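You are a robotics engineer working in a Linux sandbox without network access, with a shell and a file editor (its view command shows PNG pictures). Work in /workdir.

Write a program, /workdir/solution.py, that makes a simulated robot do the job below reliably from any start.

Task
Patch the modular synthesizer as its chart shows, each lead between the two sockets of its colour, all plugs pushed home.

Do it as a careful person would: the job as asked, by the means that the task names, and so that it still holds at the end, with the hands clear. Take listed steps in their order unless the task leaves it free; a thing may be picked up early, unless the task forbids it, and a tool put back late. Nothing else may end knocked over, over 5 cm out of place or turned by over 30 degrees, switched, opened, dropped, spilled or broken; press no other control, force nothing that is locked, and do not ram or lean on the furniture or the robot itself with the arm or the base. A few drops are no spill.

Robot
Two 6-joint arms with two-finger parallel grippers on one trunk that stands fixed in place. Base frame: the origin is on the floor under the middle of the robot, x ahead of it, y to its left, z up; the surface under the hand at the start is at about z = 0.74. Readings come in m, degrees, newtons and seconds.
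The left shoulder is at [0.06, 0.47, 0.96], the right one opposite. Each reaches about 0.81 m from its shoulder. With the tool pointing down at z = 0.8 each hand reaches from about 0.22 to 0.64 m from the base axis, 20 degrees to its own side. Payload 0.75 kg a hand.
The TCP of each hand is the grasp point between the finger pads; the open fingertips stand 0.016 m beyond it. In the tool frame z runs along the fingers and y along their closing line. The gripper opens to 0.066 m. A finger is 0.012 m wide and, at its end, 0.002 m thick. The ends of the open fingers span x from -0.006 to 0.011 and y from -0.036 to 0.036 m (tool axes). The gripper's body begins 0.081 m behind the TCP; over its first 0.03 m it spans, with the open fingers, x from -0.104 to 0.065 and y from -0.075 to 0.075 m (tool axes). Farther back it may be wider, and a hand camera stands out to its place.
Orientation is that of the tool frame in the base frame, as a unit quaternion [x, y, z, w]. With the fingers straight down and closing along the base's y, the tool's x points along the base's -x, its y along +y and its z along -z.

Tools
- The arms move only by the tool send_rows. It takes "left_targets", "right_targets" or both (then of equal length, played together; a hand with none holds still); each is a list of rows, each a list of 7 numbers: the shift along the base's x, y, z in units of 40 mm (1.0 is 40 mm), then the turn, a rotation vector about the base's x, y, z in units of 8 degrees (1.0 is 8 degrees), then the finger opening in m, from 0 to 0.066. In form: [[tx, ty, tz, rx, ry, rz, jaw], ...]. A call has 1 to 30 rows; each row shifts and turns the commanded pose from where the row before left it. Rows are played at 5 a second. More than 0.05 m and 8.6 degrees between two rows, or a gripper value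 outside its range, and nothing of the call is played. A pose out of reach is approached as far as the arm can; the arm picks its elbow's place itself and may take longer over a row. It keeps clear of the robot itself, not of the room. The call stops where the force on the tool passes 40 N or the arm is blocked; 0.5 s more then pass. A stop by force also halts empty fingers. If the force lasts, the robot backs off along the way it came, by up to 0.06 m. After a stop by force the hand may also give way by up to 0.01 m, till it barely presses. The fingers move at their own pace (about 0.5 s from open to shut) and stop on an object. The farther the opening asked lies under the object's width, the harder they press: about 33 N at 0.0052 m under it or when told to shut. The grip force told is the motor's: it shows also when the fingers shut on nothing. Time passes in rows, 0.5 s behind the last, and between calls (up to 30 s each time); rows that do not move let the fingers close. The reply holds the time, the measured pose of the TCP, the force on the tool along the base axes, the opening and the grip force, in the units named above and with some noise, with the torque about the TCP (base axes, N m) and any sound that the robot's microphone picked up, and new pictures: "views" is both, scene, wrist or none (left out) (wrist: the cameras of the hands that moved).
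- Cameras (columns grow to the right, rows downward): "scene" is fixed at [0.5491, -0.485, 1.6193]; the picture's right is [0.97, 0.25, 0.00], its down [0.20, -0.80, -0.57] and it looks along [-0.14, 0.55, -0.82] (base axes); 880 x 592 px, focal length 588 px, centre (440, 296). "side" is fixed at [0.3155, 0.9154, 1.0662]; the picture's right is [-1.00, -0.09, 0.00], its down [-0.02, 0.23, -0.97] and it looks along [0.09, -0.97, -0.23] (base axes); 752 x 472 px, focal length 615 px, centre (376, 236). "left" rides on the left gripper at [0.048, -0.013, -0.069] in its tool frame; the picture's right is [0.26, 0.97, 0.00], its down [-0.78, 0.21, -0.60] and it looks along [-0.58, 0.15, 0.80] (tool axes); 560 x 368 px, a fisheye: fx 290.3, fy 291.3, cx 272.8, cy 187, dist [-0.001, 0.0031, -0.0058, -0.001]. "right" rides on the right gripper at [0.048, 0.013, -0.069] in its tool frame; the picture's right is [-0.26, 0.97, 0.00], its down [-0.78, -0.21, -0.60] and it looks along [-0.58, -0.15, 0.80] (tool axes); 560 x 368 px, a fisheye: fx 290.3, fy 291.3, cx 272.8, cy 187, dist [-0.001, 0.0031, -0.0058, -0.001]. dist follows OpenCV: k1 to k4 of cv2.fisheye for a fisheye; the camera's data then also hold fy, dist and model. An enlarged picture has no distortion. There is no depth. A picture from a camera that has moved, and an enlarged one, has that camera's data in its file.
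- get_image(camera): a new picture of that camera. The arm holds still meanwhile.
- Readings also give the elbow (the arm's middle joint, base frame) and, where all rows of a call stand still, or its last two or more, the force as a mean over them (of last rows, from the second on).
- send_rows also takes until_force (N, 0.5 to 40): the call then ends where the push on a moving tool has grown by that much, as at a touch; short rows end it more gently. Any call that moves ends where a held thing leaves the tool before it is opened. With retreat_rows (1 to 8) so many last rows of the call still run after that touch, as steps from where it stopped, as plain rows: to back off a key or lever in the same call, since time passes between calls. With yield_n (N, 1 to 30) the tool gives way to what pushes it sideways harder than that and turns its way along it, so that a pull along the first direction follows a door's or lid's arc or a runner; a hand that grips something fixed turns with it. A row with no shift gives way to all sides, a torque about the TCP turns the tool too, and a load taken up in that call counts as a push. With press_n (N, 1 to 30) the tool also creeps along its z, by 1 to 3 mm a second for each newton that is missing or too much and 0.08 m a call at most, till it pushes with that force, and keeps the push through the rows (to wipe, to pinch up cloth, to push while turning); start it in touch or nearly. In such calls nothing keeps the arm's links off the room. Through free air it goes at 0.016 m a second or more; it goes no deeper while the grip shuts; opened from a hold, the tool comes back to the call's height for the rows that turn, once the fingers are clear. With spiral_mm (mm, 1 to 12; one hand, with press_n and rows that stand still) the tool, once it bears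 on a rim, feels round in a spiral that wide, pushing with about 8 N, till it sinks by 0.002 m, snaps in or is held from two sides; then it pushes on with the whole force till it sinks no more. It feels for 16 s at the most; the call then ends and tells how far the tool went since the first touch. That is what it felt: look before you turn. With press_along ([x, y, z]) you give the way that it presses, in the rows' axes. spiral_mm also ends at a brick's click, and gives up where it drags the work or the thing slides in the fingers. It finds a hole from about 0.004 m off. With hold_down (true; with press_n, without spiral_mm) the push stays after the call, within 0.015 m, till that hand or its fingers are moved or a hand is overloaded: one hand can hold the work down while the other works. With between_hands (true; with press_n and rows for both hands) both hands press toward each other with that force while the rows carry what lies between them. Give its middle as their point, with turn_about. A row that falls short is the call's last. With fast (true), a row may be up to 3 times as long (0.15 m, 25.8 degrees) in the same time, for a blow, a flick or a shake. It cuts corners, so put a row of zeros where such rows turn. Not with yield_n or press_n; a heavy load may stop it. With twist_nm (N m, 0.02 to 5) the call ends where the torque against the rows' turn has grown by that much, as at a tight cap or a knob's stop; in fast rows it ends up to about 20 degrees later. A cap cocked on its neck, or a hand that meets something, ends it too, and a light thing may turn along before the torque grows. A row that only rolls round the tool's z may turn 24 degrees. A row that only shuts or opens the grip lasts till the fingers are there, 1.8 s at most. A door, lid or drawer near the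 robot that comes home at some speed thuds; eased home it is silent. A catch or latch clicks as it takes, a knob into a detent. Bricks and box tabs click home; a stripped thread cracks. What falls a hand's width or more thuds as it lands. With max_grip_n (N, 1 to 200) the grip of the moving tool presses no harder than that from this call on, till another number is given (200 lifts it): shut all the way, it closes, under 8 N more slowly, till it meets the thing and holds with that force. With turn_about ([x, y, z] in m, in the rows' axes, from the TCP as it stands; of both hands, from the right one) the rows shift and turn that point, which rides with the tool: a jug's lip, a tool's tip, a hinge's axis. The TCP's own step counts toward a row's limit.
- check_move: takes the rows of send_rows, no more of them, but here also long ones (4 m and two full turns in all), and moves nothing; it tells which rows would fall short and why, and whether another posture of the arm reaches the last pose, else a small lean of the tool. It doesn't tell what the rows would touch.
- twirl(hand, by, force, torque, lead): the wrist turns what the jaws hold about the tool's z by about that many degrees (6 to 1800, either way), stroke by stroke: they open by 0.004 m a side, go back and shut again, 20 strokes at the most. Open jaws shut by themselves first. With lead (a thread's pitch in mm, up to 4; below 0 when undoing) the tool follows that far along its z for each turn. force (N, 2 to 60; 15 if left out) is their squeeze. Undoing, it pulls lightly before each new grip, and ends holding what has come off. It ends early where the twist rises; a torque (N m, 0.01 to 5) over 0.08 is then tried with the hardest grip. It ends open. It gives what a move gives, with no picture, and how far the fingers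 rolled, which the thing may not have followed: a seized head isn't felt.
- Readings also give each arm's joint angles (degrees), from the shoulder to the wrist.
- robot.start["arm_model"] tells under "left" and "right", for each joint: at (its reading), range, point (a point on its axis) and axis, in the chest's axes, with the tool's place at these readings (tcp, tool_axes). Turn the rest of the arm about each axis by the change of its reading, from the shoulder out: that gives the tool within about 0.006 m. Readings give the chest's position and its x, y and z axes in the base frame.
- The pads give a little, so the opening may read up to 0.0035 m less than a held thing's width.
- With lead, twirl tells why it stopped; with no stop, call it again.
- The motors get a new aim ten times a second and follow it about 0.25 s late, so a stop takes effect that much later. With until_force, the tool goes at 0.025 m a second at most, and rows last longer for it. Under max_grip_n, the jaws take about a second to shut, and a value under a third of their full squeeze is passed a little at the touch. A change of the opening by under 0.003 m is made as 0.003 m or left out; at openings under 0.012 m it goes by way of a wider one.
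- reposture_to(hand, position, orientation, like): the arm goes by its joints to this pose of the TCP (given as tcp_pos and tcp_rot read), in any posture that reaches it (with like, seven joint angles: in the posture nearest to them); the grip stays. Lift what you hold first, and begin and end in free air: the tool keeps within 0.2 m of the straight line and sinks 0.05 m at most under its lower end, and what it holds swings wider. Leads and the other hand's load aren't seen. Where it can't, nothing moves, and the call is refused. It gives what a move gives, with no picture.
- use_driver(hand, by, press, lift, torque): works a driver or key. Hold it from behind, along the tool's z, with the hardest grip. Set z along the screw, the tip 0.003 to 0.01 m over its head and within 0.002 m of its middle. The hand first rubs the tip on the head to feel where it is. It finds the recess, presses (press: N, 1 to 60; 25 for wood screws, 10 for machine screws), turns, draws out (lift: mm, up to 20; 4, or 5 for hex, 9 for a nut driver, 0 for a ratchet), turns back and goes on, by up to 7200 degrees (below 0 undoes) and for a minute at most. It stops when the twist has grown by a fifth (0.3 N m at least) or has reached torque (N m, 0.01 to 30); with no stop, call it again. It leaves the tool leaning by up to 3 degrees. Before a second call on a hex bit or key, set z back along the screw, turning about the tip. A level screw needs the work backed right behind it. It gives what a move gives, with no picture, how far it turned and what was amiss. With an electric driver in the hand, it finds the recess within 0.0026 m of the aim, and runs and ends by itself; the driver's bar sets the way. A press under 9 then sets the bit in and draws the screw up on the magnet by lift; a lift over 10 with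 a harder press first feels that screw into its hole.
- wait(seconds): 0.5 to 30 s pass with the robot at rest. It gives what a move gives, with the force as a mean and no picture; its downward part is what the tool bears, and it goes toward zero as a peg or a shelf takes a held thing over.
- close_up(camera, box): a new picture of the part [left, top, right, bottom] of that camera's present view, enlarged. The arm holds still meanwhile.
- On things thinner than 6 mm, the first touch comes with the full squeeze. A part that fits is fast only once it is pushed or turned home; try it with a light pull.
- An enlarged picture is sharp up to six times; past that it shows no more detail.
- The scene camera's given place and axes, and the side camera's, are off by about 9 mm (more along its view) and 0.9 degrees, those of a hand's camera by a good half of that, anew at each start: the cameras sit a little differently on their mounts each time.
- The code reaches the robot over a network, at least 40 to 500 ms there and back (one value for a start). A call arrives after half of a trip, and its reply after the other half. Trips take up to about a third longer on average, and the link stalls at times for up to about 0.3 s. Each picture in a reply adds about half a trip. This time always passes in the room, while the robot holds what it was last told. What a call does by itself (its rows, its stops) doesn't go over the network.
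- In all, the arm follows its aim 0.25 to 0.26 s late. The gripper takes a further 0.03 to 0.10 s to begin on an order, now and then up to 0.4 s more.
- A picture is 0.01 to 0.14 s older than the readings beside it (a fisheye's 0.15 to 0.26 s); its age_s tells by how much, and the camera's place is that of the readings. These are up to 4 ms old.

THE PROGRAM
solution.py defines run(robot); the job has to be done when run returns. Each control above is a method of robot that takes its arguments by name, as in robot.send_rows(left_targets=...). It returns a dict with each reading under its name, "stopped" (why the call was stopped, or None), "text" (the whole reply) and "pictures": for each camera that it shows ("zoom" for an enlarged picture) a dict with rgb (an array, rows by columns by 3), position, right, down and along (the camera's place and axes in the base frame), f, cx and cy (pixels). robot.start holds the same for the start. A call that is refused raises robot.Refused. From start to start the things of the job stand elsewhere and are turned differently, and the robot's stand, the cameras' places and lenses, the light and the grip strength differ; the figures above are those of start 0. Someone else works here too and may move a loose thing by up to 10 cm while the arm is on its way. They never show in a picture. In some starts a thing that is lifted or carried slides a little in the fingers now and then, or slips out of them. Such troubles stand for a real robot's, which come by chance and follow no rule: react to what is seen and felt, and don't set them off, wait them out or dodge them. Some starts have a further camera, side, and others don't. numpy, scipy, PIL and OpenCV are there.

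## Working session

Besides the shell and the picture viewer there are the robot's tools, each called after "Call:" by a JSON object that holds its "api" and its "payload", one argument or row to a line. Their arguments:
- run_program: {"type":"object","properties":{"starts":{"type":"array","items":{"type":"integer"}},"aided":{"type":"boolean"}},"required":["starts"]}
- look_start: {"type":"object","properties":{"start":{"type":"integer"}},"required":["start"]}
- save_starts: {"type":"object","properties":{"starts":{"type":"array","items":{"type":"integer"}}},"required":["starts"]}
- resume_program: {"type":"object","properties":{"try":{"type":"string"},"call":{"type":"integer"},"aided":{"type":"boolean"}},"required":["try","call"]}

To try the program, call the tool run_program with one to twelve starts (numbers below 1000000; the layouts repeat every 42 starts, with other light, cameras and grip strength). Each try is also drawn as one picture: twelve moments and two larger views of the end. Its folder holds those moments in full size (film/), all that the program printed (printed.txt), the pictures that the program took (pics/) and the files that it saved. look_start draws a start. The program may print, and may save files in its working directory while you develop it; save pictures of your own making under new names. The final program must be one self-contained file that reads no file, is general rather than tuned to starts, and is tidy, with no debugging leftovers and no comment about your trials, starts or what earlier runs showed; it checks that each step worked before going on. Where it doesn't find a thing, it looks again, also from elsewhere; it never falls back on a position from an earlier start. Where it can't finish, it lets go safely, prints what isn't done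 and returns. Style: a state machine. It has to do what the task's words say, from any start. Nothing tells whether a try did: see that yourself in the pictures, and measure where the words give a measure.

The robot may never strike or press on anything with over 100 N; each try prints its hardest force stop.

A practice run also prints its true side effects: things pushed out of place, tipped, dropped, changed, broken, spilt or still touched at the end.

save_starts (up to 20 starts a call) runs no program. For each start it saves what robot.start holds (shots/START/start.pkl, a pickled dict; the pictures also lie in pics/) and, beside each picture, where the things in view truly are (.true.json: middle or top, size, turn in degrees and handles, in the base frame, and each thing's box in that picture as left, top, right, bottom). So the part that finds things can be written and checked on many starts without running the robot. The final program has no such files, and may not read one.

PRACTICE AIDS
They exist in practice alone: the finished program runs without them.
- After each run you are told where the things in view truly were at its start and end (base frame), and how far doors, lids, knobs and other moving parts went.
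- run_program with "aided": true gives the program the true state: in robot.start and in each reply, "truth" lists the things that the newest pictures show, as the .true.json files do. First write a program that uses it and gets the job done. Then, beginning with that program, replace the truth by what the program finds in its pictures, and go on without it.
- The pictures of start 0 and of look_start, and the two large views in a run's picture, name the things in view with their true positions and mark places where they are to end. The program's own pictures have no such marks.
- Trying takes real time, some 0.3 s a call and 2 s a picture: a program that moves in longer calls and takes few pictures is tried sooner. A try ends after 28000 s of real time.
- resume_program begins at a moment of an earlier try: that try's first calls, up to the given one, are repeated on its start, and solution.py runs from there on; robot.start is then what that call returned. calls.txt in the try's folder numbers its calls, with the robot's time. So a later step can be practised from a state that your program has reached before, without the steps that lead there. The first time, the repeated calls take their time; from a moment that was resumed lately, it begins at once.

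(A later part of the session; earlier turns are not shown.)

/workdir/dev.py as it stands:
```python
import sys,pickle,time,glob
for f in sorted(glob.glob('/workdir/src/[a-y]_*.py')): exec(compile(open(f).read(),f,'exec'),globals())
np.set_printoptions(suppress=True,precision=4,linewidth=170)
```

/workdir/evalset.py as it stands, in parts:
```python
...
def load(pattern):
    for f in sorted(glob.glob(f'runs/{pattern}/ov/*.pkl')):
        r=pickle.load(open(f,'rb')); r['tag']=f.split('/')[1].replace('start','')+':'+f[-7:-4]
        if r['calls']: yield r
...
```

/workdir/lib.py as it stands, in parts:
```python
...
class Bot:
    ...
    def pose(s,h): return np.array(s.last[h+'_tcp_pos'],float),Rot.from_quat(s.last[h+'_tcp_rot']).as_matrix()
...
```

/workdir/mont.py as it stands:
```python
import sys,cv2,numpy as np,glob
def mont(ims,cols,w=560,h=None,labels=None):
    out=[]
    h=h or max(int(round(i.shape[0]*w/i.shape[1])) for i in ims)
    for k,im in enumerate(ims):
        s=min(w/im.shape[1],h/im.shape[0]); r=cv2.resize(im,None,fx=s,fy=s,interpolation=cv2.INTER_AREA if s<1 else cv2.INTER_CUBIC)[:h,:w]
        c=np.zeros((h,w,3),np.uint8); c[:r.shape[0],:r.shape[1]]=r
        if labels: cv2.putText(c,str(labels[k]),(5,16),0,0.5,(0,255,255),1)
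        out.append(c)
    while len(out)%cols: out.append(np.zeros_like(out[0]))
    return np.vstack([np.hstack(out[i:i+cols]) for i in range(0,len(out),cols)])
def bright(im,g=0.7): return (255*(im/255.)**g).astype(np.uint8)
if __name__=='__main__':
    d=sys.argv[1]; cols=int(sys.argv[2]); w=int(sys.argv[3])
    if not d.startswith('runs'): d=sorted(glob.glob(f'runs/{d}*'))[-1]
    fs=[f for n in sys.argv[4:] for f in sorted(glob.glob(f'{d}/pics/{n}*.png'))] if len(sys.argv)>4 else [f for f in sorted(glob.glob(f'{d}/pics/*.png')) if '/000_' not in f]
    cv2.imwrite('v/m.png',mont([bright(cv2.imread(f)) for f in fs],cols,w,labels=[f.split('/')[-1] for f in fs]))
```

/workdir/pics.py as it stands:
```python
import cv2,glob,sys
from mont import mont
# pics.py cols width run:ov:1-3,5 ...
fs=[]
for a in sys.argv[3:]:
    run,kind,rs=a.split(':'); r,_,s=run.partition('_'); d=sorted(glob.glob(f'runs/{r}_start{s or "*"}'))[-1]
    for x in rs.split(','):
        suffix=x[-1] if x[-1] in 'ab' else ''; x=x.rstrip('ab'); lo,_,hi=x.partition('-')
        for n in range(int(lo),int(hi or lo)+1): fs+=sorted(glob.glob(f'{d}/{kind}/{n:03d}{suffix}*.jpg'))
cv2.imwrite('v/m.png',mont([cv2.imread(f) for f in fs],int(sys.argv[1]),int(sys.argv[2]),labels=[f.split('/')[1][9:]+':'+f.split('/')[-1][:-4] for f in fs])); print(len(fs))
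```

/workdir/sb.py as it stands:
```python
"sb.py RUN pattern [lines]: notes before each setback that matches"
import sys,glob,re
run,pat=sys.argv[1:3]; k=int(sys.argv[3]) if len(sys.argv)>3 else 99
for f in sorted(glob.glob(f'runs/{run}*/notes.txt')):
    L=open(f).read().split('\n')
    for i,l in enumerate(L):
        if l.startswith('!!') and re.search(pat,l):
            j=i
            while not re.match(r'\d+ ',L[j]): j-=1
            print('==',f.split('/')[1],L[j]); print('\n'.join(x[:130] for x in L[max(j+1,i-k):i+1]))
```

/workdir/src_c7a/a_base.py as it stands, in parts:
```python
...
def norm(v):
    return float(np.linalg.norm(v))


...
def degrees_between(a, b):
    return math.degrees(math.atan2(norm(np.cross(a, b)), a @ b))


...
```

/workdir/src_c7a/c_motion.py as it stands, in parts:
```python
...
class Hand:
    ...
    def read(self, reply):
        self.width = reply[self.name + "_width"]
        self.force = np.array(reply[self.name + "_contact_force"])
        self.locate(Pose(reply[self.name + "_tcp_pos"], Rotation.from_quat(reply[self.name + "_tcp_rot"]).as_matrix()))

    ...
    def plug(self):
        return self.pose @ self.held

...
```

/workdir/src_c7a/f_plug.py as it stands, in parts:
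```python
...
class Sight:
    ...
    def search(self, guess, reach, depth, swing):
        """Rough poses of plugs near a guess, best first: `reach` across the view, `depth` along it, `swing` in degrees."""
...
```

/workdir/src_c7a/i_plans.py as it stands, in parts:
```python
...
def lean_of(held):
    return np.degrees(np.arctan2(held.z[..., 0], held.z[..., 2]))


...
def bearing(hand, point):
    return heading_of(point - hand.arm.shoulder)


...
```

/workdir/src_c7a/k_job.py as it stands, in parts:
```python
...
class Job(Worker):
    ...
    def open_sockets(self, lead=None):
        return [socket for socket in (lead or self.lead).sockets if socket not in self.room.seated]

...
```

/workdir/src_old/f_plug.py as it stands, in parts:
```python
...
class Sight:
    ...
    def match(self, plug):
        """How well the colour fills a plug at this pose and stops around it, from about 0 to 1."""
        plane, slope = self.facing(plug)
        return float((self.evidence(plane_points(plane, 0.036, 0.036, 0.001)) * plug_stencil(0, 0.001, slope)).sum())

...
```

```bash
cd /workdir && python3 sb.py 028 'not home' 12 | head -230
```

```text
== 028_start16 717 push_home orange t=1137 real=1727
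   287 push 16 [-1.5 -0.3 13.3] 0
   287 push 21 [-1.3 -0.1 12.8] 0
   287 push 24 [-1.0 -0.0 11.5] 0
   287 push 27 [-1.0 -0.0 11.0] 0
   287 push 30 [-0.8 -0.0 10.2] 0
   287 push 30 [-0.8 0.1 9.7] 0
   288 after [-0.3 -0.7 10.5] 0.84
!! 727 push_home: the plug is not home
== 028_start16 807 push_home red t=1289 real=1900
   317 push 16 [-0.3 -0.9 12.8] 0
   317 push 21 [-0.3 -0.9 11.7] 0
   317 push 24 [-0.0 -1.1 10.8] 0
   317 push 27 [0.1 -1.2 10.4] 0
   317 push 30 [0.2 -1.2 9.4] 0
   317 push 30 [0.0 -1.2 9.1] 0
   318 after [-0.9 -0.2 11.4] 0.75
!! 817 push_home: the plug is not home
== 028_start16 1042 push_home blue t=1686 real=2436
   399 push 16 [1.5 0.9 15.3] 0
   399 push 21 [1.4 0.9 15.0] 0
   399 push 24 [1.5 0.8 14.5] 0
   399 push 27 [1.5 0.9 13.5] 0
   399 push 30 [1.9 0.9 13.1] 0
   399 push 30 [2.0 0.9 12.9] 0
   400 after [1.6 -0.3 15.1] 0.90
!! 1052 push_home: the plug is not home
== 028_start16 1104 push_home blue t=1779 real=2592
   418 push 16 [0.6 -0.9 15.2] 0
   418 push 21 [0.6 -0.9 14.7] 0
   418 push 24 [0.7 -0.5 14.3] 0
   418 push 27 [0.6 -0.6 13.8] 0
   418 push 30 [0.7 -0.9 13.6] 0
   418 push 30 [0.7 -0.9 13.4] 0
   419 after [0.2 -1.6 14.8] 0.79
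!! 1114 push_home: the plug is not home
== 028_start16 1124 push_home blue t=1805 real=2648
   422 push 16 [0.2 -0.7 10.8] 0
   422 push 21 [0.6 -0.8 10.4] 0
   422 push 24 [0.6 -0.6 9.8] 0
   422 push 27 [0.6 -0.8 9.3] 0
   422 push 30 [0.5 -0.7 9.1] 0
   422 push 30 [0.4 -0.8 9.0] 0
   423 after [0.5 -1.2 9.9] 0.76
!! 1134 push_home: the plug is not home
== 028_start2 279 push_home white t=504 real=728
    97 push 16 [0.4 -2.8 -1.4] 0
    97 push 21 [0.5 -2.7 -1.7] 0
    97 push 24 [0.5 -2.7 -2.0] 0
    97 push 27 [0.5 -2.8 -2.0] 0
    97 push 30 [0.5 -2.8 -2.2] 0
    97 push 30 [0.5 -2.8 -2.2] 0
    98 after [0.6 -1.2 4.9] 0.20
!! 289 push_home: the plug is not home
== 028_start2 301 push_home white t=535 real=778
   102 push 16 [0.5 -3.4 5.5] 0
   102 push 21 [0.7 -3.0 4.9] 0
   102 push 24 [0.6 -3.0 3.7] 0
   102 push 27 [0.5 -3.0 2.4] 0
   102 push 30 [0.3 -3.1 1.1] 0
   102 push 30 [0.2 -3.2 -0.4] 0
   103 after [1.1 -1.4 5.2] 0.32
!! 311 push_home: the plug is not home
== 028_start2 891 push_home blue t=1551 real=2203
   316 push 16 [1.2 1.3 15.5] 0
   316 push 21 [1.2 1.2 15.1] 0
   316 push 24 [1.4 0.9 14.8] 0
   316 push 27 [1.5 1.3 13.8] 0
   316 push 30 [1.5 1.3 13.5] 0
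   316 push 30 [1.5 1.2 13.5] 0
   317 after [1.7 -0.2 18.9] 0.89
!! 901 push_home: the plug is not home
== 028_start2 953 push_home blue t=1641 real=2350
   335 push 16 [0.8 -0.0 12.8] 0
   335 push 21 [0.7 -0.4 11.9] 0
   335 push 24 [0.8 -0.3 11.2] 0
   335 push 27 [0.7 -0.4 10.8] 0
   335 push 30 [0.8 -0.5 9.6] 0
   335 push 30 [0.8 -0.5 9.1] 0
   336 after [0.3 -1.1 11.1] 0.76
!! 963 push_home: the plug is not home
== 028_start4 702 push_home blue t=1237 real=1688
   254 push 16 [0.6 0.9 13.5] 0
   254 push 21 [0.8 0.9 12.4] 0
   254 push 24 [1.1 0.7 9.9] 0
   254 push 27 [1.1 0.4 8.4] 0
   254 push 30 [1.2 0.6 7.7] 0
   254 push 30 [1.0 0.7 6.7] 0
   255 after [0.9 0.2 9.6] 0.92
!! 712 push_home: the plug is not home
== 028_start4 760 push_home blue t=1319 real=1811
   272 push 16 [0.0 0.2 11.7] 0
   272 push 21 [0.2 -0.0 10.5] 0
   272 push 24 [0.4 0.1 9.8] 0
   272 push 27 [0.3 0.1 9.4] 0
   272 push 30 [-0.7 0.2 6.5] 0
   272 push 30 [-1.4 0.5 2.7] 0
   273 after [0.9 -0.4 8.6] 0.83
!! 770 push_home: the plug is not home
== 028_start7 552 push_home red t=902 real=1331
   207 push 16 [0.6 1.9 16.6] 0
   207 push 21 [0.7 1.9 16.3] 0
   207 push 24 [0.9 1.9 16.1] 0
   207 push 27 [0.9 1.6 15.9] 0
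   207 push 30 [0.8 1.5 15.3] 0
   207 push 30 [0.7 1.5 15.1] 0
   208 after [0.8 -0.7 19.9] 0.70
!! 562 push_home: the plug is not home
== 028_start8 283 push_home purple t=489 real=727
   108 push 16 [-0.6 -0.0 13.9] 0
   108 push 21 [-0.0 0.2 11.8] 0
   108 push 24 [0.1 0.5 11.3] 0
   108 push 27 [-0.2 0.4 10.2] 0
   108 push 30 [0.0 0.1 9.3] 0
   108 push 30 [0.0 0.2 8.6] 0
   109 after [-0.7 -0.8 11.1] 0.78
!! 293 push_home: the plug is not home
== 028_start8 586 push_home red t=987 real=1326
   215 push 16 [-0.6 0.0 15.6] 0
   215 push 21 [-0.5 0.1 14.0] 0
   215 push 24 [0.0 -0.6 11.0] 0
   215 push 27 [0.2 -0.4 9.9] 0
   215 push 30 [-0.1 -0.5 7.0] 0
   215 push 30 [-0.4 -0.3 3.2] 0
   216 after [-0.5 0.3 13.0] 0.80
!! 596 push_home: the plug is not home
```

```bash
cd /workdir && cat > t46.py <<'EOF'
"pushes: table"
from dev import *
import re,sys
for d in sorted(glob.glob(f'runs/{sys.argv[1]}*')):
    L=pickle.load(open(d+'/log.pkl','rb')); byn={n:(name,k,r) for n,name,k,r in L}
    T=open(d+'/notes.txt').read().split('\n')
    for i,l in enumerate(T):
        m=re.match(r'(\d+) push_home (\w+)',l)
        if not m: continue
        n=int(m[1]); j,*_=pickle.load(open(f'{d}/cp/{n}.pkl','rb')); h=j.lead.inserter; s=j.open_sockets()[0]
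        P=[]; after=''
        for x in T[i+1:]:
            if not x.startswith('  '): break
            mm=re.search(r'push (\d+) \[(.*)\] (\d)',x)
            if mm: P.append((int(mm[1]),float(mm[2].split()[2]),int(mm[3])))
            if 'after' in x: after=x.split('after')[1]
        F=[byn[n+1+k][2][h.name+'_contact_force'] for k in range(len(P)) if n+1+k in byn]
        reach=norm((h.pose.p-h.arm.shoulder)[:2])
        print(d[9:],n,m[2][:4],h.name[0],s,f'r{reach:.2f} lean{lean_of(h.held):.0f} hd{(j.lead.heading-bearing(h,h.pose.p)):.0f} tilt{degrees_between(h.plug.z,-UP):.1f}','SNAP' if P and P[-1][2] else '----',' '.join(f'{z:.0f}/{f[2]:.0f}' for (a,z,c),f in zip(P,F)),'xy',[round(v) for v in F[-1][:2]] if F else '',after)
EOF
python3 t46.py 028
```

```text
Traceback (most recent call last):
  File "/workdir/t46.py", line 10, in <module>
    n=int(m[1]); j,*_=pickle.load(open(f'{d}/cp/{n}.pkl','rb')); h=j.lead.inserter; s=j.open_sockets()[0]
                      ~~~~~~~~~~~^^^^^^^^^^^^^^^^^^^^^^^^^^^^^^
AttributeError: Can't get attribute 'Refused' on <module '__main__' from '/workdir/t46.py'>
```

```bash
cd /workdir && sed -i 's/^import re,sys/import re,sys\nclass Refused(Exception): pass/' t46.py && python3 t46.py 028
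```

```text
start16 89 pink r (3, 0) r0.64 lean27 hd2 tilt0.2 SNAP 12/14 1/17 xy [12, 8]  [-1.1 -1.3 1.4] 0.74
start16 126 pink r (4, 1) r0.57 lean22 hd-1 tilt0.3 SNAP 12/14 2/16 xy [6, 6]  [-1.4 -0.8 2.1] 0.87
start16 253 purp l (2, 0) r0.66 lean46 hd-28 tilt0.3 SNAP 10/17 3/18 -0/27 xy [-4, 3]  [-0.27 0.53 0.32] 0.22
start16 292 purp l (3, 2) r0.64 lean22 hd11 tilt0.5 SNAP 13/16 13/22 12/22 6/20 -2/26 xy [16, -22]  [-0.74 0.22 0.55] 0.66
start16 548 whit l (3, 1) r0.67 lean38 hd-20 tilt0.6 SNAP 10/18 3/19 0/28 xy [-1, 1]  [-1.0 0.9 1.3] 0.16
start16 585 whit l (1, 0) r0.62 lean27 hd-1 tilt0.8 SNAP 13/12 12/19 12/22 10/27 3/22 -0/29 xy [0, -1]  [-1.3 1.0 1.5] 0.47
start16 659 oran r (2, 1) r0.64 lean33 hd-34 tilt0.6 SNAP 14/16 12/23 8/22 6/23 0/25 xy [2, 3]  [-1.8 -0.6 1.7] 0.88
start16 717 oran r (4, 2) r0.53 lean34 hd1 tilt0.5 ---- 13/15 13/24 12/26 11/29 10/31 10/32 xy [3, 3]  [-0.3 -0.7 10.5] 0.84
start16 737 oran r (4, 2) r0.53 lean35 hd1 tilt0.8 SNAP 11/18 5/14 1/20 xy [8, 8]  [-0.38 -0.50 0.51] 0.76
start16 807 red l (0, 0) r0.59 lean27 hd-26 tilt0.6 ---- 13/13 12/22 11/26 10/30 9/30 9/27 xy [-4, 1]  [-0.9 -0.2 11.4] 0.75
start16 827 red l (0, 0) r0.59 lean27 hd-26 tilt0.8 SNAP 8/15 5/18 -0/19 xy [4, -4]  [-0.88 -0.20 0.55] 0.67
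start16 867 red l (1, 1) r0.59 lean25 hd19 tilt1.4 SNAP 13/13 11/21 10/24 2/20 -1/29 xy [2, -2]  [-0.90 0.13 1.18] 0.83
start16 932 yell l (1, 2) r0.55 lean27 hd48 tilt1.8 SNAP 14/13 12/24 10/23 4/21 0/29 xy [4, -4]  [-1.0 0.1 1.5] 0.92
start16 976 yell l (0, 1) r0.55 lean27 hd-20 tilt0.0 SNAP 13/15 10/19 2/20 -1/29 xy [5, -4]  [-0.52 -0.09 0.64] 0.76
start16 1042 blue l (2, 2) r0.59 lean32 hd49 tilt0.3 ---- 15/14 15/21 14/25 14/26 13/28 13/28 xy [1, 3]  [1.6 -0.3 15.1] 0.90
start16 1064 blue l (2, 2) r0.59 lean32 hd49 tilt0.4 SNAP 10/12 9/20 8/23 1/20 -2/26 xy [8, -11]  [2.0 -0.2 -1.7] 0.73
start16 1104 blue l (0, 2) r0.51 lean23 hd-11 tilt1.0 ---- 15/16 15/24 14/26 14/27 14/29 13/29 xy [2, -3]  [0.2 -1.6 14.8] 0.79
start16 1124 blue l (0, 2) r0.51 lean25 hd-11 tilt1.3 ---- 11/10 10/21 10/23 9/25 9/26 9/26 xy [2, -3]  [0.5 -1.2 9.9] 0.76
start2 115 purp r (2, 0) r0.63 lean26 hd-7 tilt1.1 SNAP 5/14 1/25 xy [10, 10]  [-0.98 -0.99 0.72] 0.56
start2 155 purp r (3, 2) r0.51 lean28 hd-2 tilt0.4 SNAP 13/14 10/22 3/19 -0/26 xy [-1, -2]  [-0.98 -0.50 0.33] 0.54
start2 225 whit r (1, 0) r0.66 lean32 hd-30 tilt0.6 SNAP 12/13 10/21 6/21 2/23 -1/31 xy [12, 14]  [-0.52 -0.42 0.35] 0.63
start2 269 whit r (3, 1) r0.55 lean24 hd78 tilt1.3 ---- 7/15 5/25 3/30 2/32 -2/31 xy [-11, -8] 
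start2 279 whit r (3, 1) r0.55 lean24 hd78 tilt1.1 ---- -1/21 -2/28 -2/31 -2/32 -2/33 -2/33 xy [-11, -8]  [0.6 -1.2 4.9] 0.20
start2 301 whit r (3, 1) r0.55 lean22 hd78 tilt1.3 ---- 6/20 5/26 4/27 2/30 1/32 -0/32 xy [0, 0]  [1.1 -1.4 5.2] 0.32
start2 321 whit r (3, 1) r0.55 lean21 hd78 tilt1.3 SNAP 5/18 4/23 3/24 3/29 -1/29 xy [9, 7]  [1.1 -3.0 2.4] 0.31
start2 378 pink r (3, 0) r0.60 lean26 hd65 tilt0.7 SNAP 10/13 -0/16 xy [15, 11]  [-0.16 0.18 0.11] 0.87
start2 438 pink r (4, 1) r0.51 lean39 hd18 tilt3.7 SNAP 4/10 -0/27 xy [-10, -11]  [-1.08 -0.72 0.35] 0.66
start2 507 oran r (2, 1) r0.59 lean27 hd-74 tilt0.1 SNAP 10/15 -0/18 xy [9, 11]  [-0.33 0.22 1.11] 0.78
start2 544 oran r (4, 2) r0.48 lean29 hd-2 tilt3.1 SNAP 11/14 9/22 3/19 -2/25 xy [0, 1]  [0.01 0.41 -0.81] 0.85
start2 631 red l (0, 0) r0.60 lean27 hd-17 tilt0.2 SNAP 13/14 11/21 9/24 9/28 2/25 -3/30 xy [13, -10]  [-0.65 0.16 1.10] 0.79
start2 680 red l (1, 1) r0.61 lean30 hd25 tilt1.4 SNAP 11/14 10/24 1/19 -2/28 xy [1, 0]  [-0.4 0.4 1.3] 0.80
start2 781 yell l (1, 2) r0.58 lean23 hd0 tilt0.7 SNAP 11/17 3/18 1/28 xy [4, -6]  [-0.4 0.5 1.3] 0.82
start2 828 yell l (0, 1) r0.57 lean25 hd-14 tilt0.7 SNAP 11/17 3/19 -0/28 xy [8, -8]  [-0.67 0.44 1.24] 0.83
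start2 891 blue l (2, 2) r0.62 lean32 hd56 tilt1.8 ---- 16/14 15/20 15/23 14/24 14/27 14/28 xy [1, -1]  [1.7 -0.2 18.9] 0.89
start2 911 blue l (2, 2) r0.62 lean31 hd56 tilt0.2 SNAP 10/12 8/19 8/24 0/18 -3/27 xy [4, -7]  [1.4 0.4 -1.5] 0.78
start2 953 blue l (0, 2) r0.53 lean23 hd-19 tilt0.3 ---- 13/16 12/20 11/24 11/23 10/27 9/29 xy [5, -6]  [0.3 -1.1 11.1] 0.76
start2 973 blue l (0, 2) r0.53 lean24 hd-19 tilt0.7 SNAP 8/13 8/21 5/19 1/21 -3/27 xy [9, -8]  [0.6 -0.8 -1.7] 0.73
start4 96 pink l (4, 1) r0.66 lean26 hd-4 tilt1.6 SNAP 5/18 -2/23 xy [-4, 4]  [-0.92 0.71 1.21] 0.63
start4 131 pink l (3, 0) r0.66 lean27 hd-15 tilt1.9 SNAP 13/22 1/19 -6/28 xy [-2, 1]  [-0.67 0.59 0.76] 0.67
start4 198 purp l (2, 0) r0.63 lean26 hd2 tilt1.5 SNAP 13/14 11/19 6/19 -1/25 xy [7, -5]  [-1.3 0.6 1.1] 0.78
start4 243 purp l (3, 2) r0.58 lean30 hd1 tilt0.5 SNAP 13/14 10/22 3/20 -1/26 xy [5, -4]  [-0.03 0.18 -0.06] 0.77
start4 308 whit l (3, 1) r0.62 lean27 hd-43 tilt0.4 SNAP 4/14 1/25 xy [0, 1]  [-0.4 1.7 2.1] 0.46
start4 341 whit l (1, 0) r0.60 lean24 hd-11 tilt0.9 SNAP 12/16 3/16 0/25 xy [4, 0]  [-1.2 1.1 1.7] 0.45
start4 398 oran l (2, 1) r0.59 lean22 hd-4 tilt1.1 SNAP 13/15 12/22 4/18 0/26 xy [7, -6]  [-0.7 0.7 1.7] 0.89
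start4 436 oran l (4, 2) r0.62 lean30 hd51 tilt1.1 SNAP 14/16 9/22 9/25 5/26 -7/22 xy [2, -1]  [-0.04 0.06 0.26] 0.67
start4 509 red l (0, 0) r0.57 lean26 hd-71 tilt0.7 SNAP 12/20 -1/16 xy [1, -3]  [-0.40 0.01 0.61] 0.73
start4 546 red l (1, 1) r0.55 lean24 hd12 tilt0.7 SNAP 12/13 11/23 4/19 -0/24 xy [8, -9]  [-0.74 0.19 1.20] 0.85
start4 598 yell l (1, 2) r0.51 lean23 hd-22 tilt0.2 SNAP 12/11 6/17 0/22 xy [8, -5]  [-0.42 0.51 0.47] 0.86
start4 636 yell l (0, 1) r0.53 lean26 hd-31 tilt2.0 SNAP 12/13 10/22 4/20 -1/24 xy [9, -6]  [-0.97 0.22 0.80] 0.84
start4 702 blue l (2, 2) r0.54 lean29 hd42 tilt1.3 ---- 14/15 12/22 10/24 8/25 8/28 7/29 xy [2, 0]  [0.9 0.2 9.6] 0.92
start4 722 blue l (2, 2) r0.55 lean30 hd42 tilt1.1 SNAP 7/14 4/18 -2/18 xy [7, -6]  [0.94 0.29 -0.60] 0.90
start4 760 blue l (0, 2) r0.48 lean23 hd15 tilt0.7 ---- 12/14 10/23 10/26 9/26 6/25 3/25 xy [4, -2]  [0.9 -0.4 8.6] 0.83
start4 780 blue l (0, 2) r0.48 lean23 hd15 tilt0.0 SNAP 6/14 6/18 4/18 -0/19 -4/23 xy [4, 0]  [1.2 -0.3 -1.9] 0.65
start6 96 whit l (3, 1) r0.67 lean34 hd-4 tilt0.2 SNAP 3/14 -2/26 xy [-3, 6]  [-0.40 0.94 0.76] 0.31
start6 141 whit l (1, 0) r0.60 lean21 hd-1 tilt0.7 SNAP 11/17 3/17 -1/26 xy [2, -4]  [-1.9 1.8 2.1] 0.37
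start6 221 purp r (2, 0) r0.53 lean26 hd104 tilt1.8 SNAP 3/12 -1/27 xy [7, 6]  [0.88 -0.58 1.02] 0.75
start6 257 purp r (3, 2) r0.43 lean28 hd2 tilt2.0 SNAP 11/12 10/20 5/18 -0/19 xy [5, 7]  [-0.98 -0.60 0.56] 0.82
start6 312 pink r (3, 0) r0.49 lean26 hd117 tilt0.9 SNAP 5/12 1/23 xy [10, 8]  [0.8 -0.9 1.7] 0.91
start6 357 pink r (4, 1) r0.42 lean28 hd7 tilt0.5 SNAP 10/17 3/19 0/28 xy [2, 0]  [-1.00 -0.71 0.76] 0.88
start6 421 oran r (2, 1) r0.50 lean25 hd-96 tilt2.0 SNAP 10/15 -1/17 xy [6, 11]  [-0.51 0.50 0.84] 0.82
start6 461 oran r (4, 2) r0.38 lean24 hd-14 tilt0.3 SNAP 12/10 10/21 9/24 4/19 -2/19 xy [7, 10]  [0.41 0.21 -0.80] 0.98
start6 615 red l (0, 0) r0.56 lean19 hd9 tilt0.7 SNAP 11/15 1/15 xy [3, -4]  [-0.7 0.5 2.0] 0.54
start6 661 red l (1, 1) r0.57 lean20 hd33 tilt1.0 SNAP 4/15 -0/27 xy [4, -9]  [0.01 -0.07 0.16] 0.49
start6 753 yell l (1, 2) r0.54 lean29 hd-1 tilt0.4 SNAP 11/14 6/18 1/21 xy [3, -4]  [-0.41 0.77 0.72] 0.61
start6 799 yell l (0, 1) r0.53 lean24 hd-19 tilt0.6 SNAP 11/13 3/16 1/27 xy [-2, 2]  [-0.5 0.6 1.5] 0.37
start6 864 blue l (2, 2) r0.59 lean32 hd60 tilt2.1 SNAP 10/16 8/22 2/21 -4/24 xy [1, 4]  [1.15 0.35 -1.20] 0.61
start6 923 blue l (0, 2) r0.50 lean21 hd18 tilt1.8 SNAP 11/13 10/22 3/18 -2/24 xy [6, -8]  [-0.10 0.34 -0.45] 0.46
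start7 104 pink r (3, 0) r0.64 lean29 hd1 tilt2.2 SNAP 12/17 -0/18 xy [10, 9]  [-1.3 -1.0 1.1] 0.83
start7 145 pink r (4, 1) r0.57 lean24 hd1 tilt1.0 SNAP 12/19 1/18 xy [7, 7]  [-1.06 -0.51 1.08] 0.82
start7 212 whit l (3, 1) r0.65 lean22 hd9 tilt0.2 SNAP 9/14 1/21 xy [11, -15]  [-1.3 1.0 1.8] 0.55
start7 252 whit l (1, 0) r0.63 lean26 hd-12 tilt0.2 SNAP 12/13 2/16 -2/22 xy [-4, 2]  [-1.1 0.6 1.6] 0.53
start7 340 purp l (2, 0) r0.66 lean30 hd10 tilt1.2 SNAP 12/13 11/22 6/24 -8/22 xy [14, -15]  [-0.83 0.11 0.06] 0.67
start7 377 purp l (3, 2) r0.61 lean26 hd0 tilt0.6 SNAP 13/15 3/18 -3/24 xy [4, -5]  [-0.74 0.74 1.16] 0.64
start7 432 oran l (4, 2) r0.65 lean29 hd30 tilt0.4 SNAP 12/16 10/22 8/23 -7/20 xy [6, -11]  [0.01 0.12 -0.03] 0.94
start7 476 oran l (2, 1) r0.61 lean27 hd-5 tilt0.1 SNAP 10/16 -0/15 xy [2, 0]  [-0.91 0.16 0.67] 0.77
start7 552 red l (0, 0) r0.61 lean26 hd8 tilt2.2 ---- 17/13 16/21 16/24 16/27 15/30 15/29 xy [1, 1]  [0.8 -0.7 19.9] 0.70
start7 572 red l (0, 0) r0.60 lean30 hd8 tilt4.0 SNAP 14/14 12/21 9/20 5/24 -10/18 xy [6, -3]  [0.19 0.05 -0.25] 0.78
start7 618 red l (1, 1) r0.58 lean29 hd8 tilt1.7 SNAP 10/16 2/16 -1/23 xy [2, 0]  [-0.90 0.33 0.76] 0.81
start8 150 whit r (1, 0) r0.60 lean29 hd-1 tilt1.3 SNAP 6/14 2/23 xy [-2, -1]  [-1.1 -0.9 1.3] 0.69
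start8 195 whit r (3, 1) r0.49 lean30 hd0 tilt0.4 SNAP 6/12 1/22 xy [1, 0]  [-1.2 -1.0 1.6] 0.60
start8 247 purp r (2, 0) r0.56 lean29 hd89 tilt0.9 SNAP 12/14 1/15 xy [8, 6]  [-0.63 -0.17 0.38] 0.88
start8 283 purp r (3, 2) r0.45 lean32 hd9 tilt1.1 ---- 14/12 12/20 11/22 10/22 9/26 9/28 xy [3, 2]  [-0.7 -0.8 11.1] 0.78
start8 305 purp r (3, 2) r0.45 lean32 hd9 tilt0.2 SNAP 11/15 6/13 1/17 xy [5, 5]  [-0.95 -0.70 0.71] 0.67
start8 359 pink r (3, 0) r0.53 lean27 hd64 tilt0.1 SNAP 11/12 2/14 -2/22 xy [1, 2]  [0.20 0.39 0.29] 0.82
start8 403 pink r (4, 1) r0.46 lean33 hd18 tilt1.9 SNAP 12/11 11/21 6/16 1/17 xy [5, 1]  [-1.4 -1.0 2.1] 0.93
start8 473 oran r (2, 1) r0.52 lean28 hd-81 tilt0.2 SNAP 11/12 -1/13 xy [3, 0]  [-0.7 0.6 1.4] 0.85
start8 507 oran r (4, 2) r0.41 lean22 hd-14 tilt0.6 ---- 13/9 11/18 10/22 8/21 3/20 -1/21 xy [7, 7]  [0.06 -0.00 0.64] 0.86
start8 586 red l (0, 0) r0.59 lean27 hd11 tilt1.1 ---- 16/17 14/21 11/25 10/26 7/28 3/28 xy [8, -9]  [-0.5 0.3 13.0] 0.80
start8 606 red l (0, 0) r0.59 lean27 hd11 tilt0.6 SNAP 9/14 3/16 -0/21 xy [3, -3]  [-0.7 0.9 1.7] 0.84
start8 644 red l (1, 1) r0.60 lean26 hd35 tilt0.9 SNAP 12/15 2/18 -3/26 xy [7, -12]  [-0.70 0.17 1.27] 0.86
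start8 712 yell r (0, 1) r0.60 lean26 hd-59 tilt1.5 SNAP 11/12 9/20 0/18 -4/24 xy [0, -4]  [0.42 -0.26 -0.27] 1.05
start8 767 yell r (1, 2) r0.53 lean34 hd-38 tilt0.8 SNAP 12/14 7/16 0/19 xy [6, 11]  [-1.13 -0.45 0.99] 1.00
start8 838 blue l (2, 2) r0.63 lean39 hd67 tilt1.4 SNAP 13/16 9/19 7/24 4/25 1/30 -9/24 xy [10, -19]  [1.27 0.60 -0.57] 0.93
start8 908 blue l (0, 2) r0.53 lean24 hd40 tilt1.0 ---- 13/14 12/23 10/24 6/23 -1/24 -12/22 xy [7, -12]  [0.82 -0.22 0.56] 0.76
```

```bash
cd /workdir && python3 pics.py 4 420 028_16:ov:399-400,418-419 028_16:pk:401a,401b,420a,420b 028_7:ov:207-208 028_7:pk:209a,209b
```

```text
12
```

View /workdir/v/m.png

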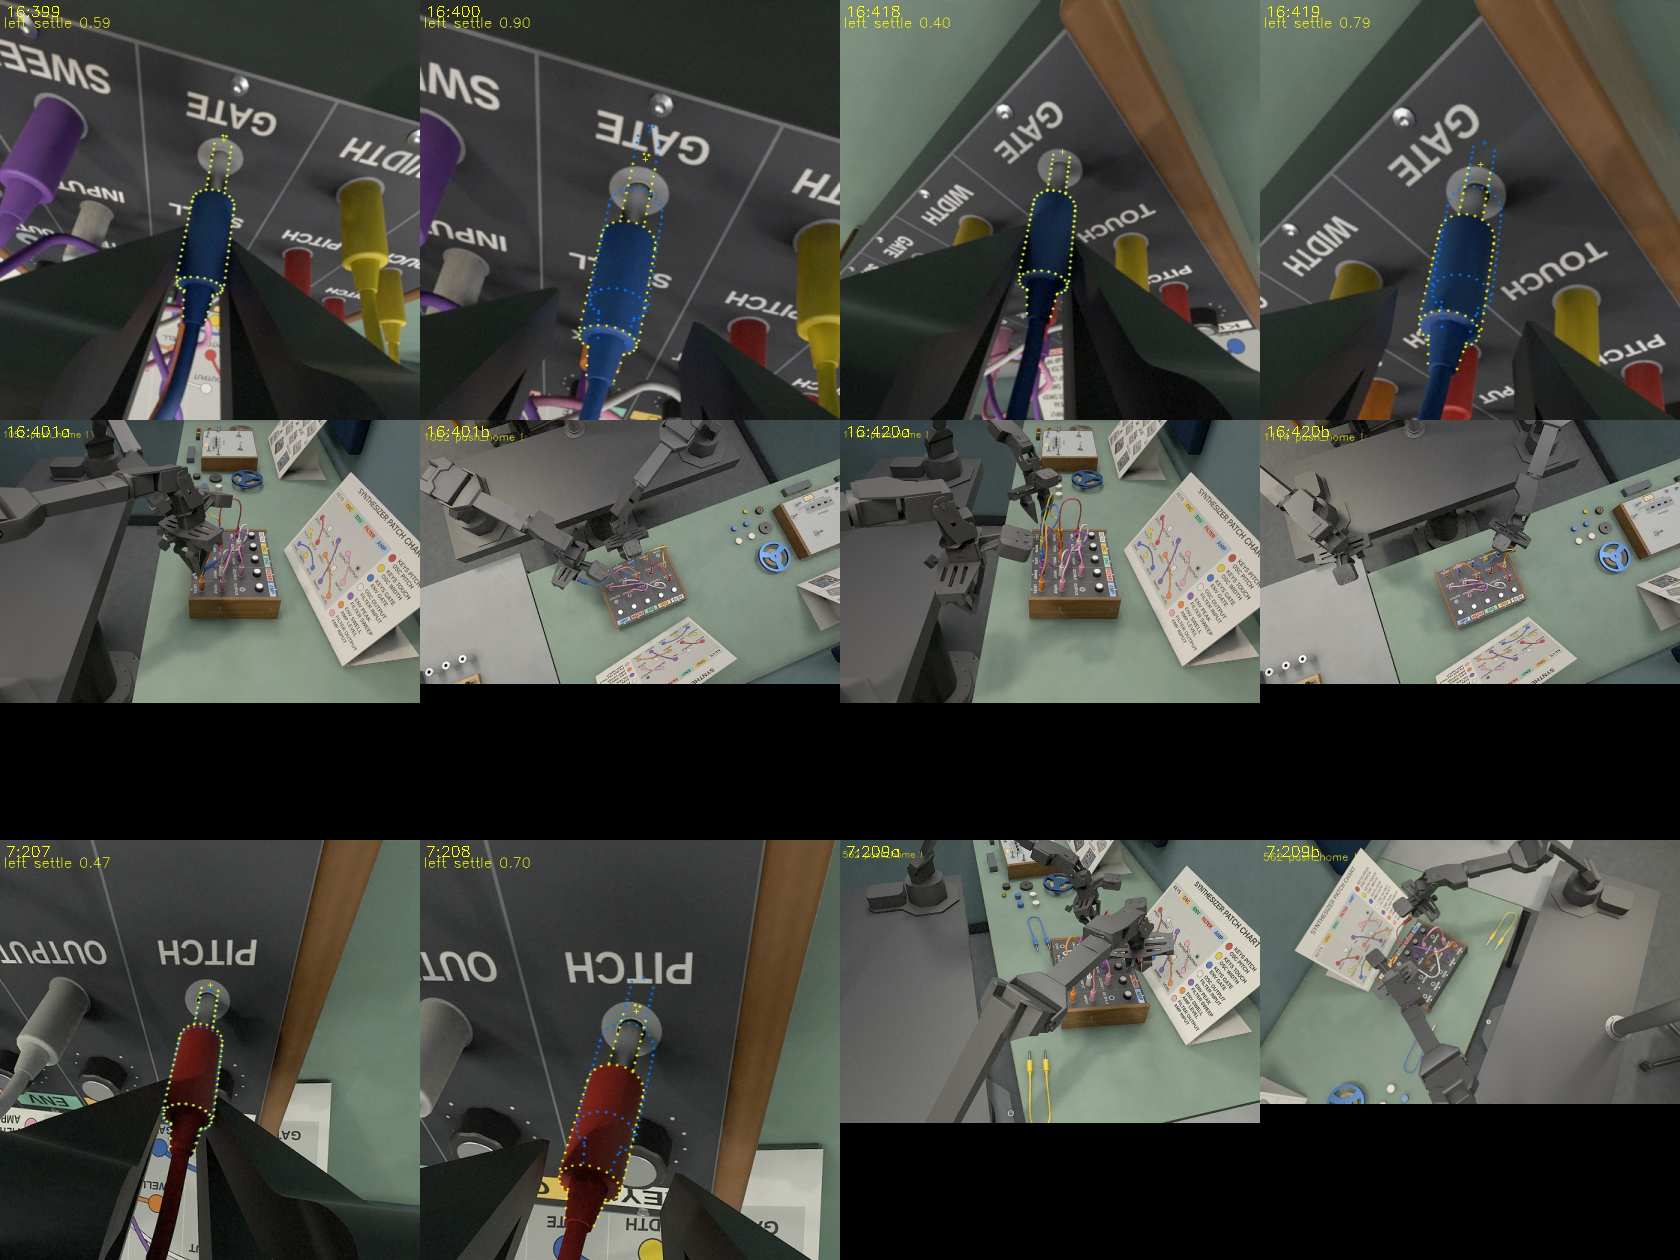

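```bash
cd /workdir && python3 sb.py 028 'find the hole|cannot be seen|did not arrive|40 N|missed|out of sight' 22 | cut -c1-120
```

```text
== 028_start16 163 catch purple t=305 real=376
    60 catch 0.0 [435 -69.5 1242] [476 -6.2 920] -44.5 30.0
    61 hanging off by [16.4 -15.7 9.7] [-0.04 -0.10 -0.99] 0.70
    62 watch [0.00 0.00 0.00] 0.71
    63 watch [-0.01 0.01 -0.15] 0.73
    64 watch [-0.16 -0.13 -0.11] 0.72
    65 take 0.0 [2.9 -1.6 -0.3] 0.56
    66 take 0.0 [0.91 -0.96 0.98] 0.53
    66 width 13.0
!! 179 catch: stopped in row 5 (left hand): the force on the tool passed its limit at 40 N (the readings are from after 
== 028_start16 184 find_hole purple t=359 real=474
    80 held left [16.9 -0.0 28.9] 39.3 0.24 12.6
    80 tip [-2.7 2.4 2.0] rings 0.8 panel [0.0 0.9 3.1]
    81 held left [17.4 0.1 29.2] 39.7 0.16 12.6
    81 tip [0.4 -0.8 -4.5] rings 0.6 panel [-0.3 0.9 3.0]
    82 held left [17.9 0.2 29.2] 42.5 0.17 12.6
    82 tip [1.0 -0.8 -5.0] rings 0.5 panel [0.0 0.7 2.7]
    83 held left [17.6 0.0 29.2] 43.2 0.16 12.6
    83 tip [-1.6 2.4 0.8] rings 1.2 panel [-0.4 0.9 3.0]
    84 held left [17.5 0.1 30.2] 42.8 0.23 12.6
    84 tip [0.4 0.1 -4.3] rings 1.0 panel [-0.2 0.8 3.0]
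    85 held left [18.3 0.3 29.8] 46.1 0.23 12.6
    85 tip [0.5 0.2 -6.4] rings 0.9 panel [-0.0 0.8 2.6]
    86 held left [19.0 0.4 29.1] 49.4 0.29 12.6
    86 tip [0.7 -0.1 -6.8] rings 0.9 panel [0.4 0.4 2.5]
    87 held left [18.1 0.4 30.1] 46.7 0.25 12.6
    87 tip [-0.1 0.6 -7.8] rings 1.1 panel [-0.2 0.8 3.4]
    88 held left [17.8 0.4 30.6] 45.7 0.26 12.6
    88 tip [-0.2 0.6 -8.4] rings 1.1 panel [-0.1 0.6 3.1]
    89 held left [16.8 0.3 30.9] 45.1 0.25 12.6
    89 tip [-3.0 2.9 -3.0] rings 1.4 panel [-0.3 1.1 3.3]
    90 held left [17.2 0.3 31.7] 45.5 0.28 12.6
    90 tip [0.58 0.16 -0.11] rings 1.1 panel [-0.1 0.7 3.0]
!! 228 find_hole: the pin does not find the hole
== 028_start16 345 find_hole white t=608 real=867
   148 held left [14.2 -0.1 23.1] 34.3 -0.10 12.6
   148 tip [-3.8 4.5 -5.3] rings 0.7 panel [0.6 1.1 3.8]
   149 held left [14.2 -0.1 23.1] 34.3 -0.10 12.6
   149 tip [-1.7 2.1 -9.4] rings 0.6 panel [0.9 1.1 3.8]
   150 held left [14.2 -0.1 23.1] 34.3 -0.18 12.6
   150 tip [-0.3 0.5 -10.2] rings 0.5 panel [0.9 0.8 3.7]
   151 held left [14.2 -0.1 23.1] 34.3 -0.11 12.6
   151 tip [-3.4 4.1 -5.9] rings 0.7 panel [0.5 1.4 3.9]
   152 held left [14.2 -0.1 23.1] 34.3 -0.08 12.6
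   152 tip [-1.8 2.0 -9.5] rings 0.6 panel [0.7 1.1 4.0]
   153 held left [14.2 -0.1 23.1] 34.3 -0.06 12.6
   153 tip [-0.6 0.7 -10.0] rings 0.6 panel [0.6 1.1 4.0]
   154 held left [14.2 -0.1 23.1] 34.3 -0.09 12.6
   154 tip [-3.0 4.2 -2.0] rings 0.8 panel [0.8 1.3 4.0]
   155 held left [14.2 -0.1 23.1] 34.3 -0.05 12.6
   155 tip [1.4 -2.0 -1.5] rings 0.7 panel [1.0 1.2 3.6]
   156 held left [14.2 -0.1 23.1] 34.3 -0.09 12.6
   156 tip [-2.1 3.3 -1.8] rings 0.8 panel [0.7 1.3 3.8]
   157 held left [14.2 -0.1 23.1] 34.3 -0.08 12.6
   157 tip [-1.0 1.1 -8.3] rings 0.6 panel [0.8 1.4 4.1]
   158 held left [14.2 -0.1 23.1] 34.3 -0.11 12.6
   158 tip [0.6 -0.8 -9.1] rings 0.5 panel [0.8 1.0 4.0]
!! 391 find_hole: the pin does not find the hole
== 028_start16 400 find_hole white t=670 real=1009
   174 held left [13.3 -0.3 20.9] 39.8 -0.02 12.6
   174 tip [-0.2 0.5 -6.7] rings 1.4 panel [0.4 0.9 3.8]
   175 held left [13.3 -0.3 20.9] 39.8 -0.03 12.6
   175 tip [0.6 -1.5 -7.2] rings 1.4 panel [0.5 0.8 3.7]
   176 held left [13.1 -0.3 20.6] 40.3 0.05 12.6
   176 tip [1.2 -0.8 5.5] rings 1.1 panel [0.6 1.3 4.0]
   177 held left [13.1 -0.3 20.6] 40.3 -0.01 12.6
   177 tip [0.1 -0.3 -6.9] rings 1.4 panel [0.6 0.7 3.6]
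   178 held left [13.0 -0.3 20.4] 40.4 0.02 12.6
   178 tip [1.3 -2.9 -7.3] rings 1.4 panel [0.5 0.9 3.9]
   179 held left [13.0 -0.3 20.4] 40.4 -0.02 12.6
   179 tip [-0.8 1.4 -3.3] rings 1.4 panel [0.2 1.5 4.0]
   180 held left [13.0 -0.3 20.4] 40.4 -0.05 12.6
   180 tip [-0.6 1.1 -7.9] rings 1.4 panel [0.8 0.8 3.7]
   181 held left [13.0 -0.3 20.4] 40.4 -0.06 12.6
   181 tip [0.3 -0.3 -8.2] rings 1.4 panel [0.6 0.3 3.6]
   182 held left [13.0 -0.3 20.4] 40.4 -0.02 12.6
   182 tip [-1.2 2.6 -2.5] rings 1.4 panel [0.7 0.6 4.2]
   183 held left [13.0 -0.3 20.4] 40.4 -0.04 12.6
   183 tip [-0.5 1.1 -8.4] rings 1.4 panel [0.6 0.6 3.9]
   184 held left [13.0 -0.3 20.4] 40.4 -0.04 12.6
   184 tip [0.2 -0.0 -8.6] rings 1.4 panel [0.9 0.2 3.5]
!! 448 find_hole: the pin does not find the hole
== 028_start16 458 find_hole white t=738 real=1152
   198 held left [13.5 -0.1 19.7] 49.4 0.14 12.6
   198 tip [-1.03 -1.25 -1.01] rings 0.5 panel [-5.1 6.7 3.5]
   199 held left [13.1 -0.2 19.2] 50.2 0.11 12.6
   199 tip [0.3 3.4 1.1] rings 0.8 panel [-5.2 7.0 3.9]
   200 held left [13.0 -0.0 19.8] 49.8 0.13 12.6
   200 tip [2.2 1.2 -1.1] rings 0.8 panel [-5.4 6.6 3.6]
   201 held left [13.1 -0.0 19.7] 49.8 0.12 12.6
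   201 tip [-1.7 3.2 -0.6] rings 0.7 panel [-5.5 7.0 3.5]
   202 held left [13.2 -0.0 19.7] 49.9 0.14 12.6
   202 tip [-0.1 0.9 -1.4] rings 0.5 panel [-5.5 6.7 3.5]
   203 held left [12.7 0.0 20.2] 49.7 0.14 12.6
   203 tip [-1.8 1.9 2.7] rings 1.0 panel [-5.2 7.0 3.7]
   204 held left [12.6 0.0 20.2] 49.5 0.13 12.6
   204 tip [0.32 0.62 -1.22] rings 0.6 panel [-5.4 6.9 3.6]
   205 held left [12.6 0.1 20.4] 49.5 0.14 12.6
   205 tip [0.81 0.06 -1.20] rings 0.6 panel [-5.4 6.8 3.3]
   206 held left [12.3 0.1 20.7] 49.3 0.12 12.6
   206 tip [-0.2 -0.3 3.9] rings 0.9 panel [-5.0 6.7 3.4]
   207 held left [12.2 -0.0 21.0] 49.3 0.14 12.6
   207 tip [-0.1 -1.5 -1.6] rings 0.5 panel [-4.9 6.7 3.2]
   208 held left [12.3 -0.0 20.9] 49.2 0.16 12.6
   208 tip [0.9 -2.5 -1.7] rings 0.5 panel [-5.3 6.6 3.5]
!! 502 find_hole: the pin does not find the hole
== 028_start2 269 push_home white t=490 real=703
    96 push 16 [-0.3 -3.2 7.2] 0
    96 push 21 [0.2 -2.6 4.6] 0
    96 push 24 [0.1 -3.0 3.3] 0
    96 push 27 [0.3 -2.9 2.1] 0
    96 push 30 [0.0 -3.0 -1.8] 0
!! 275 push_home: stopped in row 4 (right hand): the force on the tool passed its limit at 40 N (the readings are from a
== 028_start4 292 insert white t=534 real=776
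   108 insert (3, 1) 0.0 heading -65.4 [-179 -82.8 116]
!! 293 insert: the left hand did not arrive
== 028_start6 475 pick red t=882 real=1165
   167 lying [253 169 746 -128 67.3] [281 140 746 -132 67.1]
   167 pick left barrel 0.0 inserter left ((0, 0), (1, 1))
   168 take 55.0 [-2.6 1.7 -53.9] 0.85
   169 take 20.0 [-1.4 -0.0 -20.3] 0.77
   170 take 0.0 [-0.02 -0.71 -0.07] 0.74
!! 486 pick: stopped in row 1 (left hand): the force on the tool passed its limit at 40 N (the readings are from after t
== 028_start6 687 catch yellow t=1280 real=1650
   246 catch 0.0 [238 76.1 1195] [325 55.9 898] -43.5 24.0
   247 hanging off by [12.8 5.0 -1.4] [-0.07 0.01 -1.00] 0.78
   248 watch [0.00 0.00 0.00] 0.80
   249 watch [-0.67 -0.05 -0.75] 0.80
   250 watch [1.21 1.11 0.05] 0.78
   251 take 0.0 [7.9 3.9 1.9] 0.62
   252 take 0.0 [6.4 2.9 -1.0] 0.59
   253 take 0.0 [2.2 -0.4 1.9] 0.56
   253 width 10.2
!! 705 catch: the left hand missed the barrel
== 028_start6 877 hand_over blue t=1615 real=2132
   318 held right [20.3 0.1 11.5] -95.8 0.95 4.8
   318 pass 0.0 [400 24.4 1000] [0.94 -0.06 0.34]
!! 879 hand_over: stopped in row 13 (left hand): the force on the tool passed its limit at 40 N (the readings are from a
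== 028_start6 901 find_hole blue t=1666 real=2210
   327 held left [12.5 0.4 25.9] 22.2 0.24 12.6
   327 tip [0.5 -0.1 15.6] rings 0.4 panel [-0.4 0.4 3.1]
   328 held left [12.4 0.3 26.2] 22.4 0.19 12.6
   328 tip [0.1 0.7 9.4] rings 0.2 panel [-0.4 0.4 3.1]
!! 905 find_hole: the socket cannot be seen
== 028_start7 708 catch yellow t=1141 real=1647
   262 catch 0.0 [361 -87.2 1181] [312 -130 838] -41.5 24.0
   263 hanging off by [44.8 -1.1 9.7] [0.23 0.07 -0.97] 1.32
!! 714 catch: the hanging plug is out of sight
== 028_start8 853 hand_over blue t=1384 real=1848
   308 held right [17.7 -0.2 11.8] -95.7 0.94 4.8
   308 pass 0.0 [388 -17.0 1086] [0.74 0.25 0.63]
!! 855 hand_over: stopped in row 13 (left hand): the force on the tool passed its limit at 40 N (the readings are from a
== 028_start8 876 insert blue t=1416 real=1915
   316 insert (0, 2) 0.0 heading -67.1 [-161 93.9 189]
!! 879 insert: the left hand did not arrive
== 028_start8 886 find_hole blue t=1439 real=1965
   319 held left [5.7 0.2 28.9] 22.3 0.23 12.6
   319 tip [-1.0 1.9 17.1] rings 0.1 panel [0.00 0.00 0.00]
   320 held left [5.8 0.3 29.1] 22.8 0.33 12.6
   320 tip [-0.7 0.2 8.5] rings 0.2 panel [0.00 0.00 0.00]
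!! 890 find_hole: the socket cannot be seen
```

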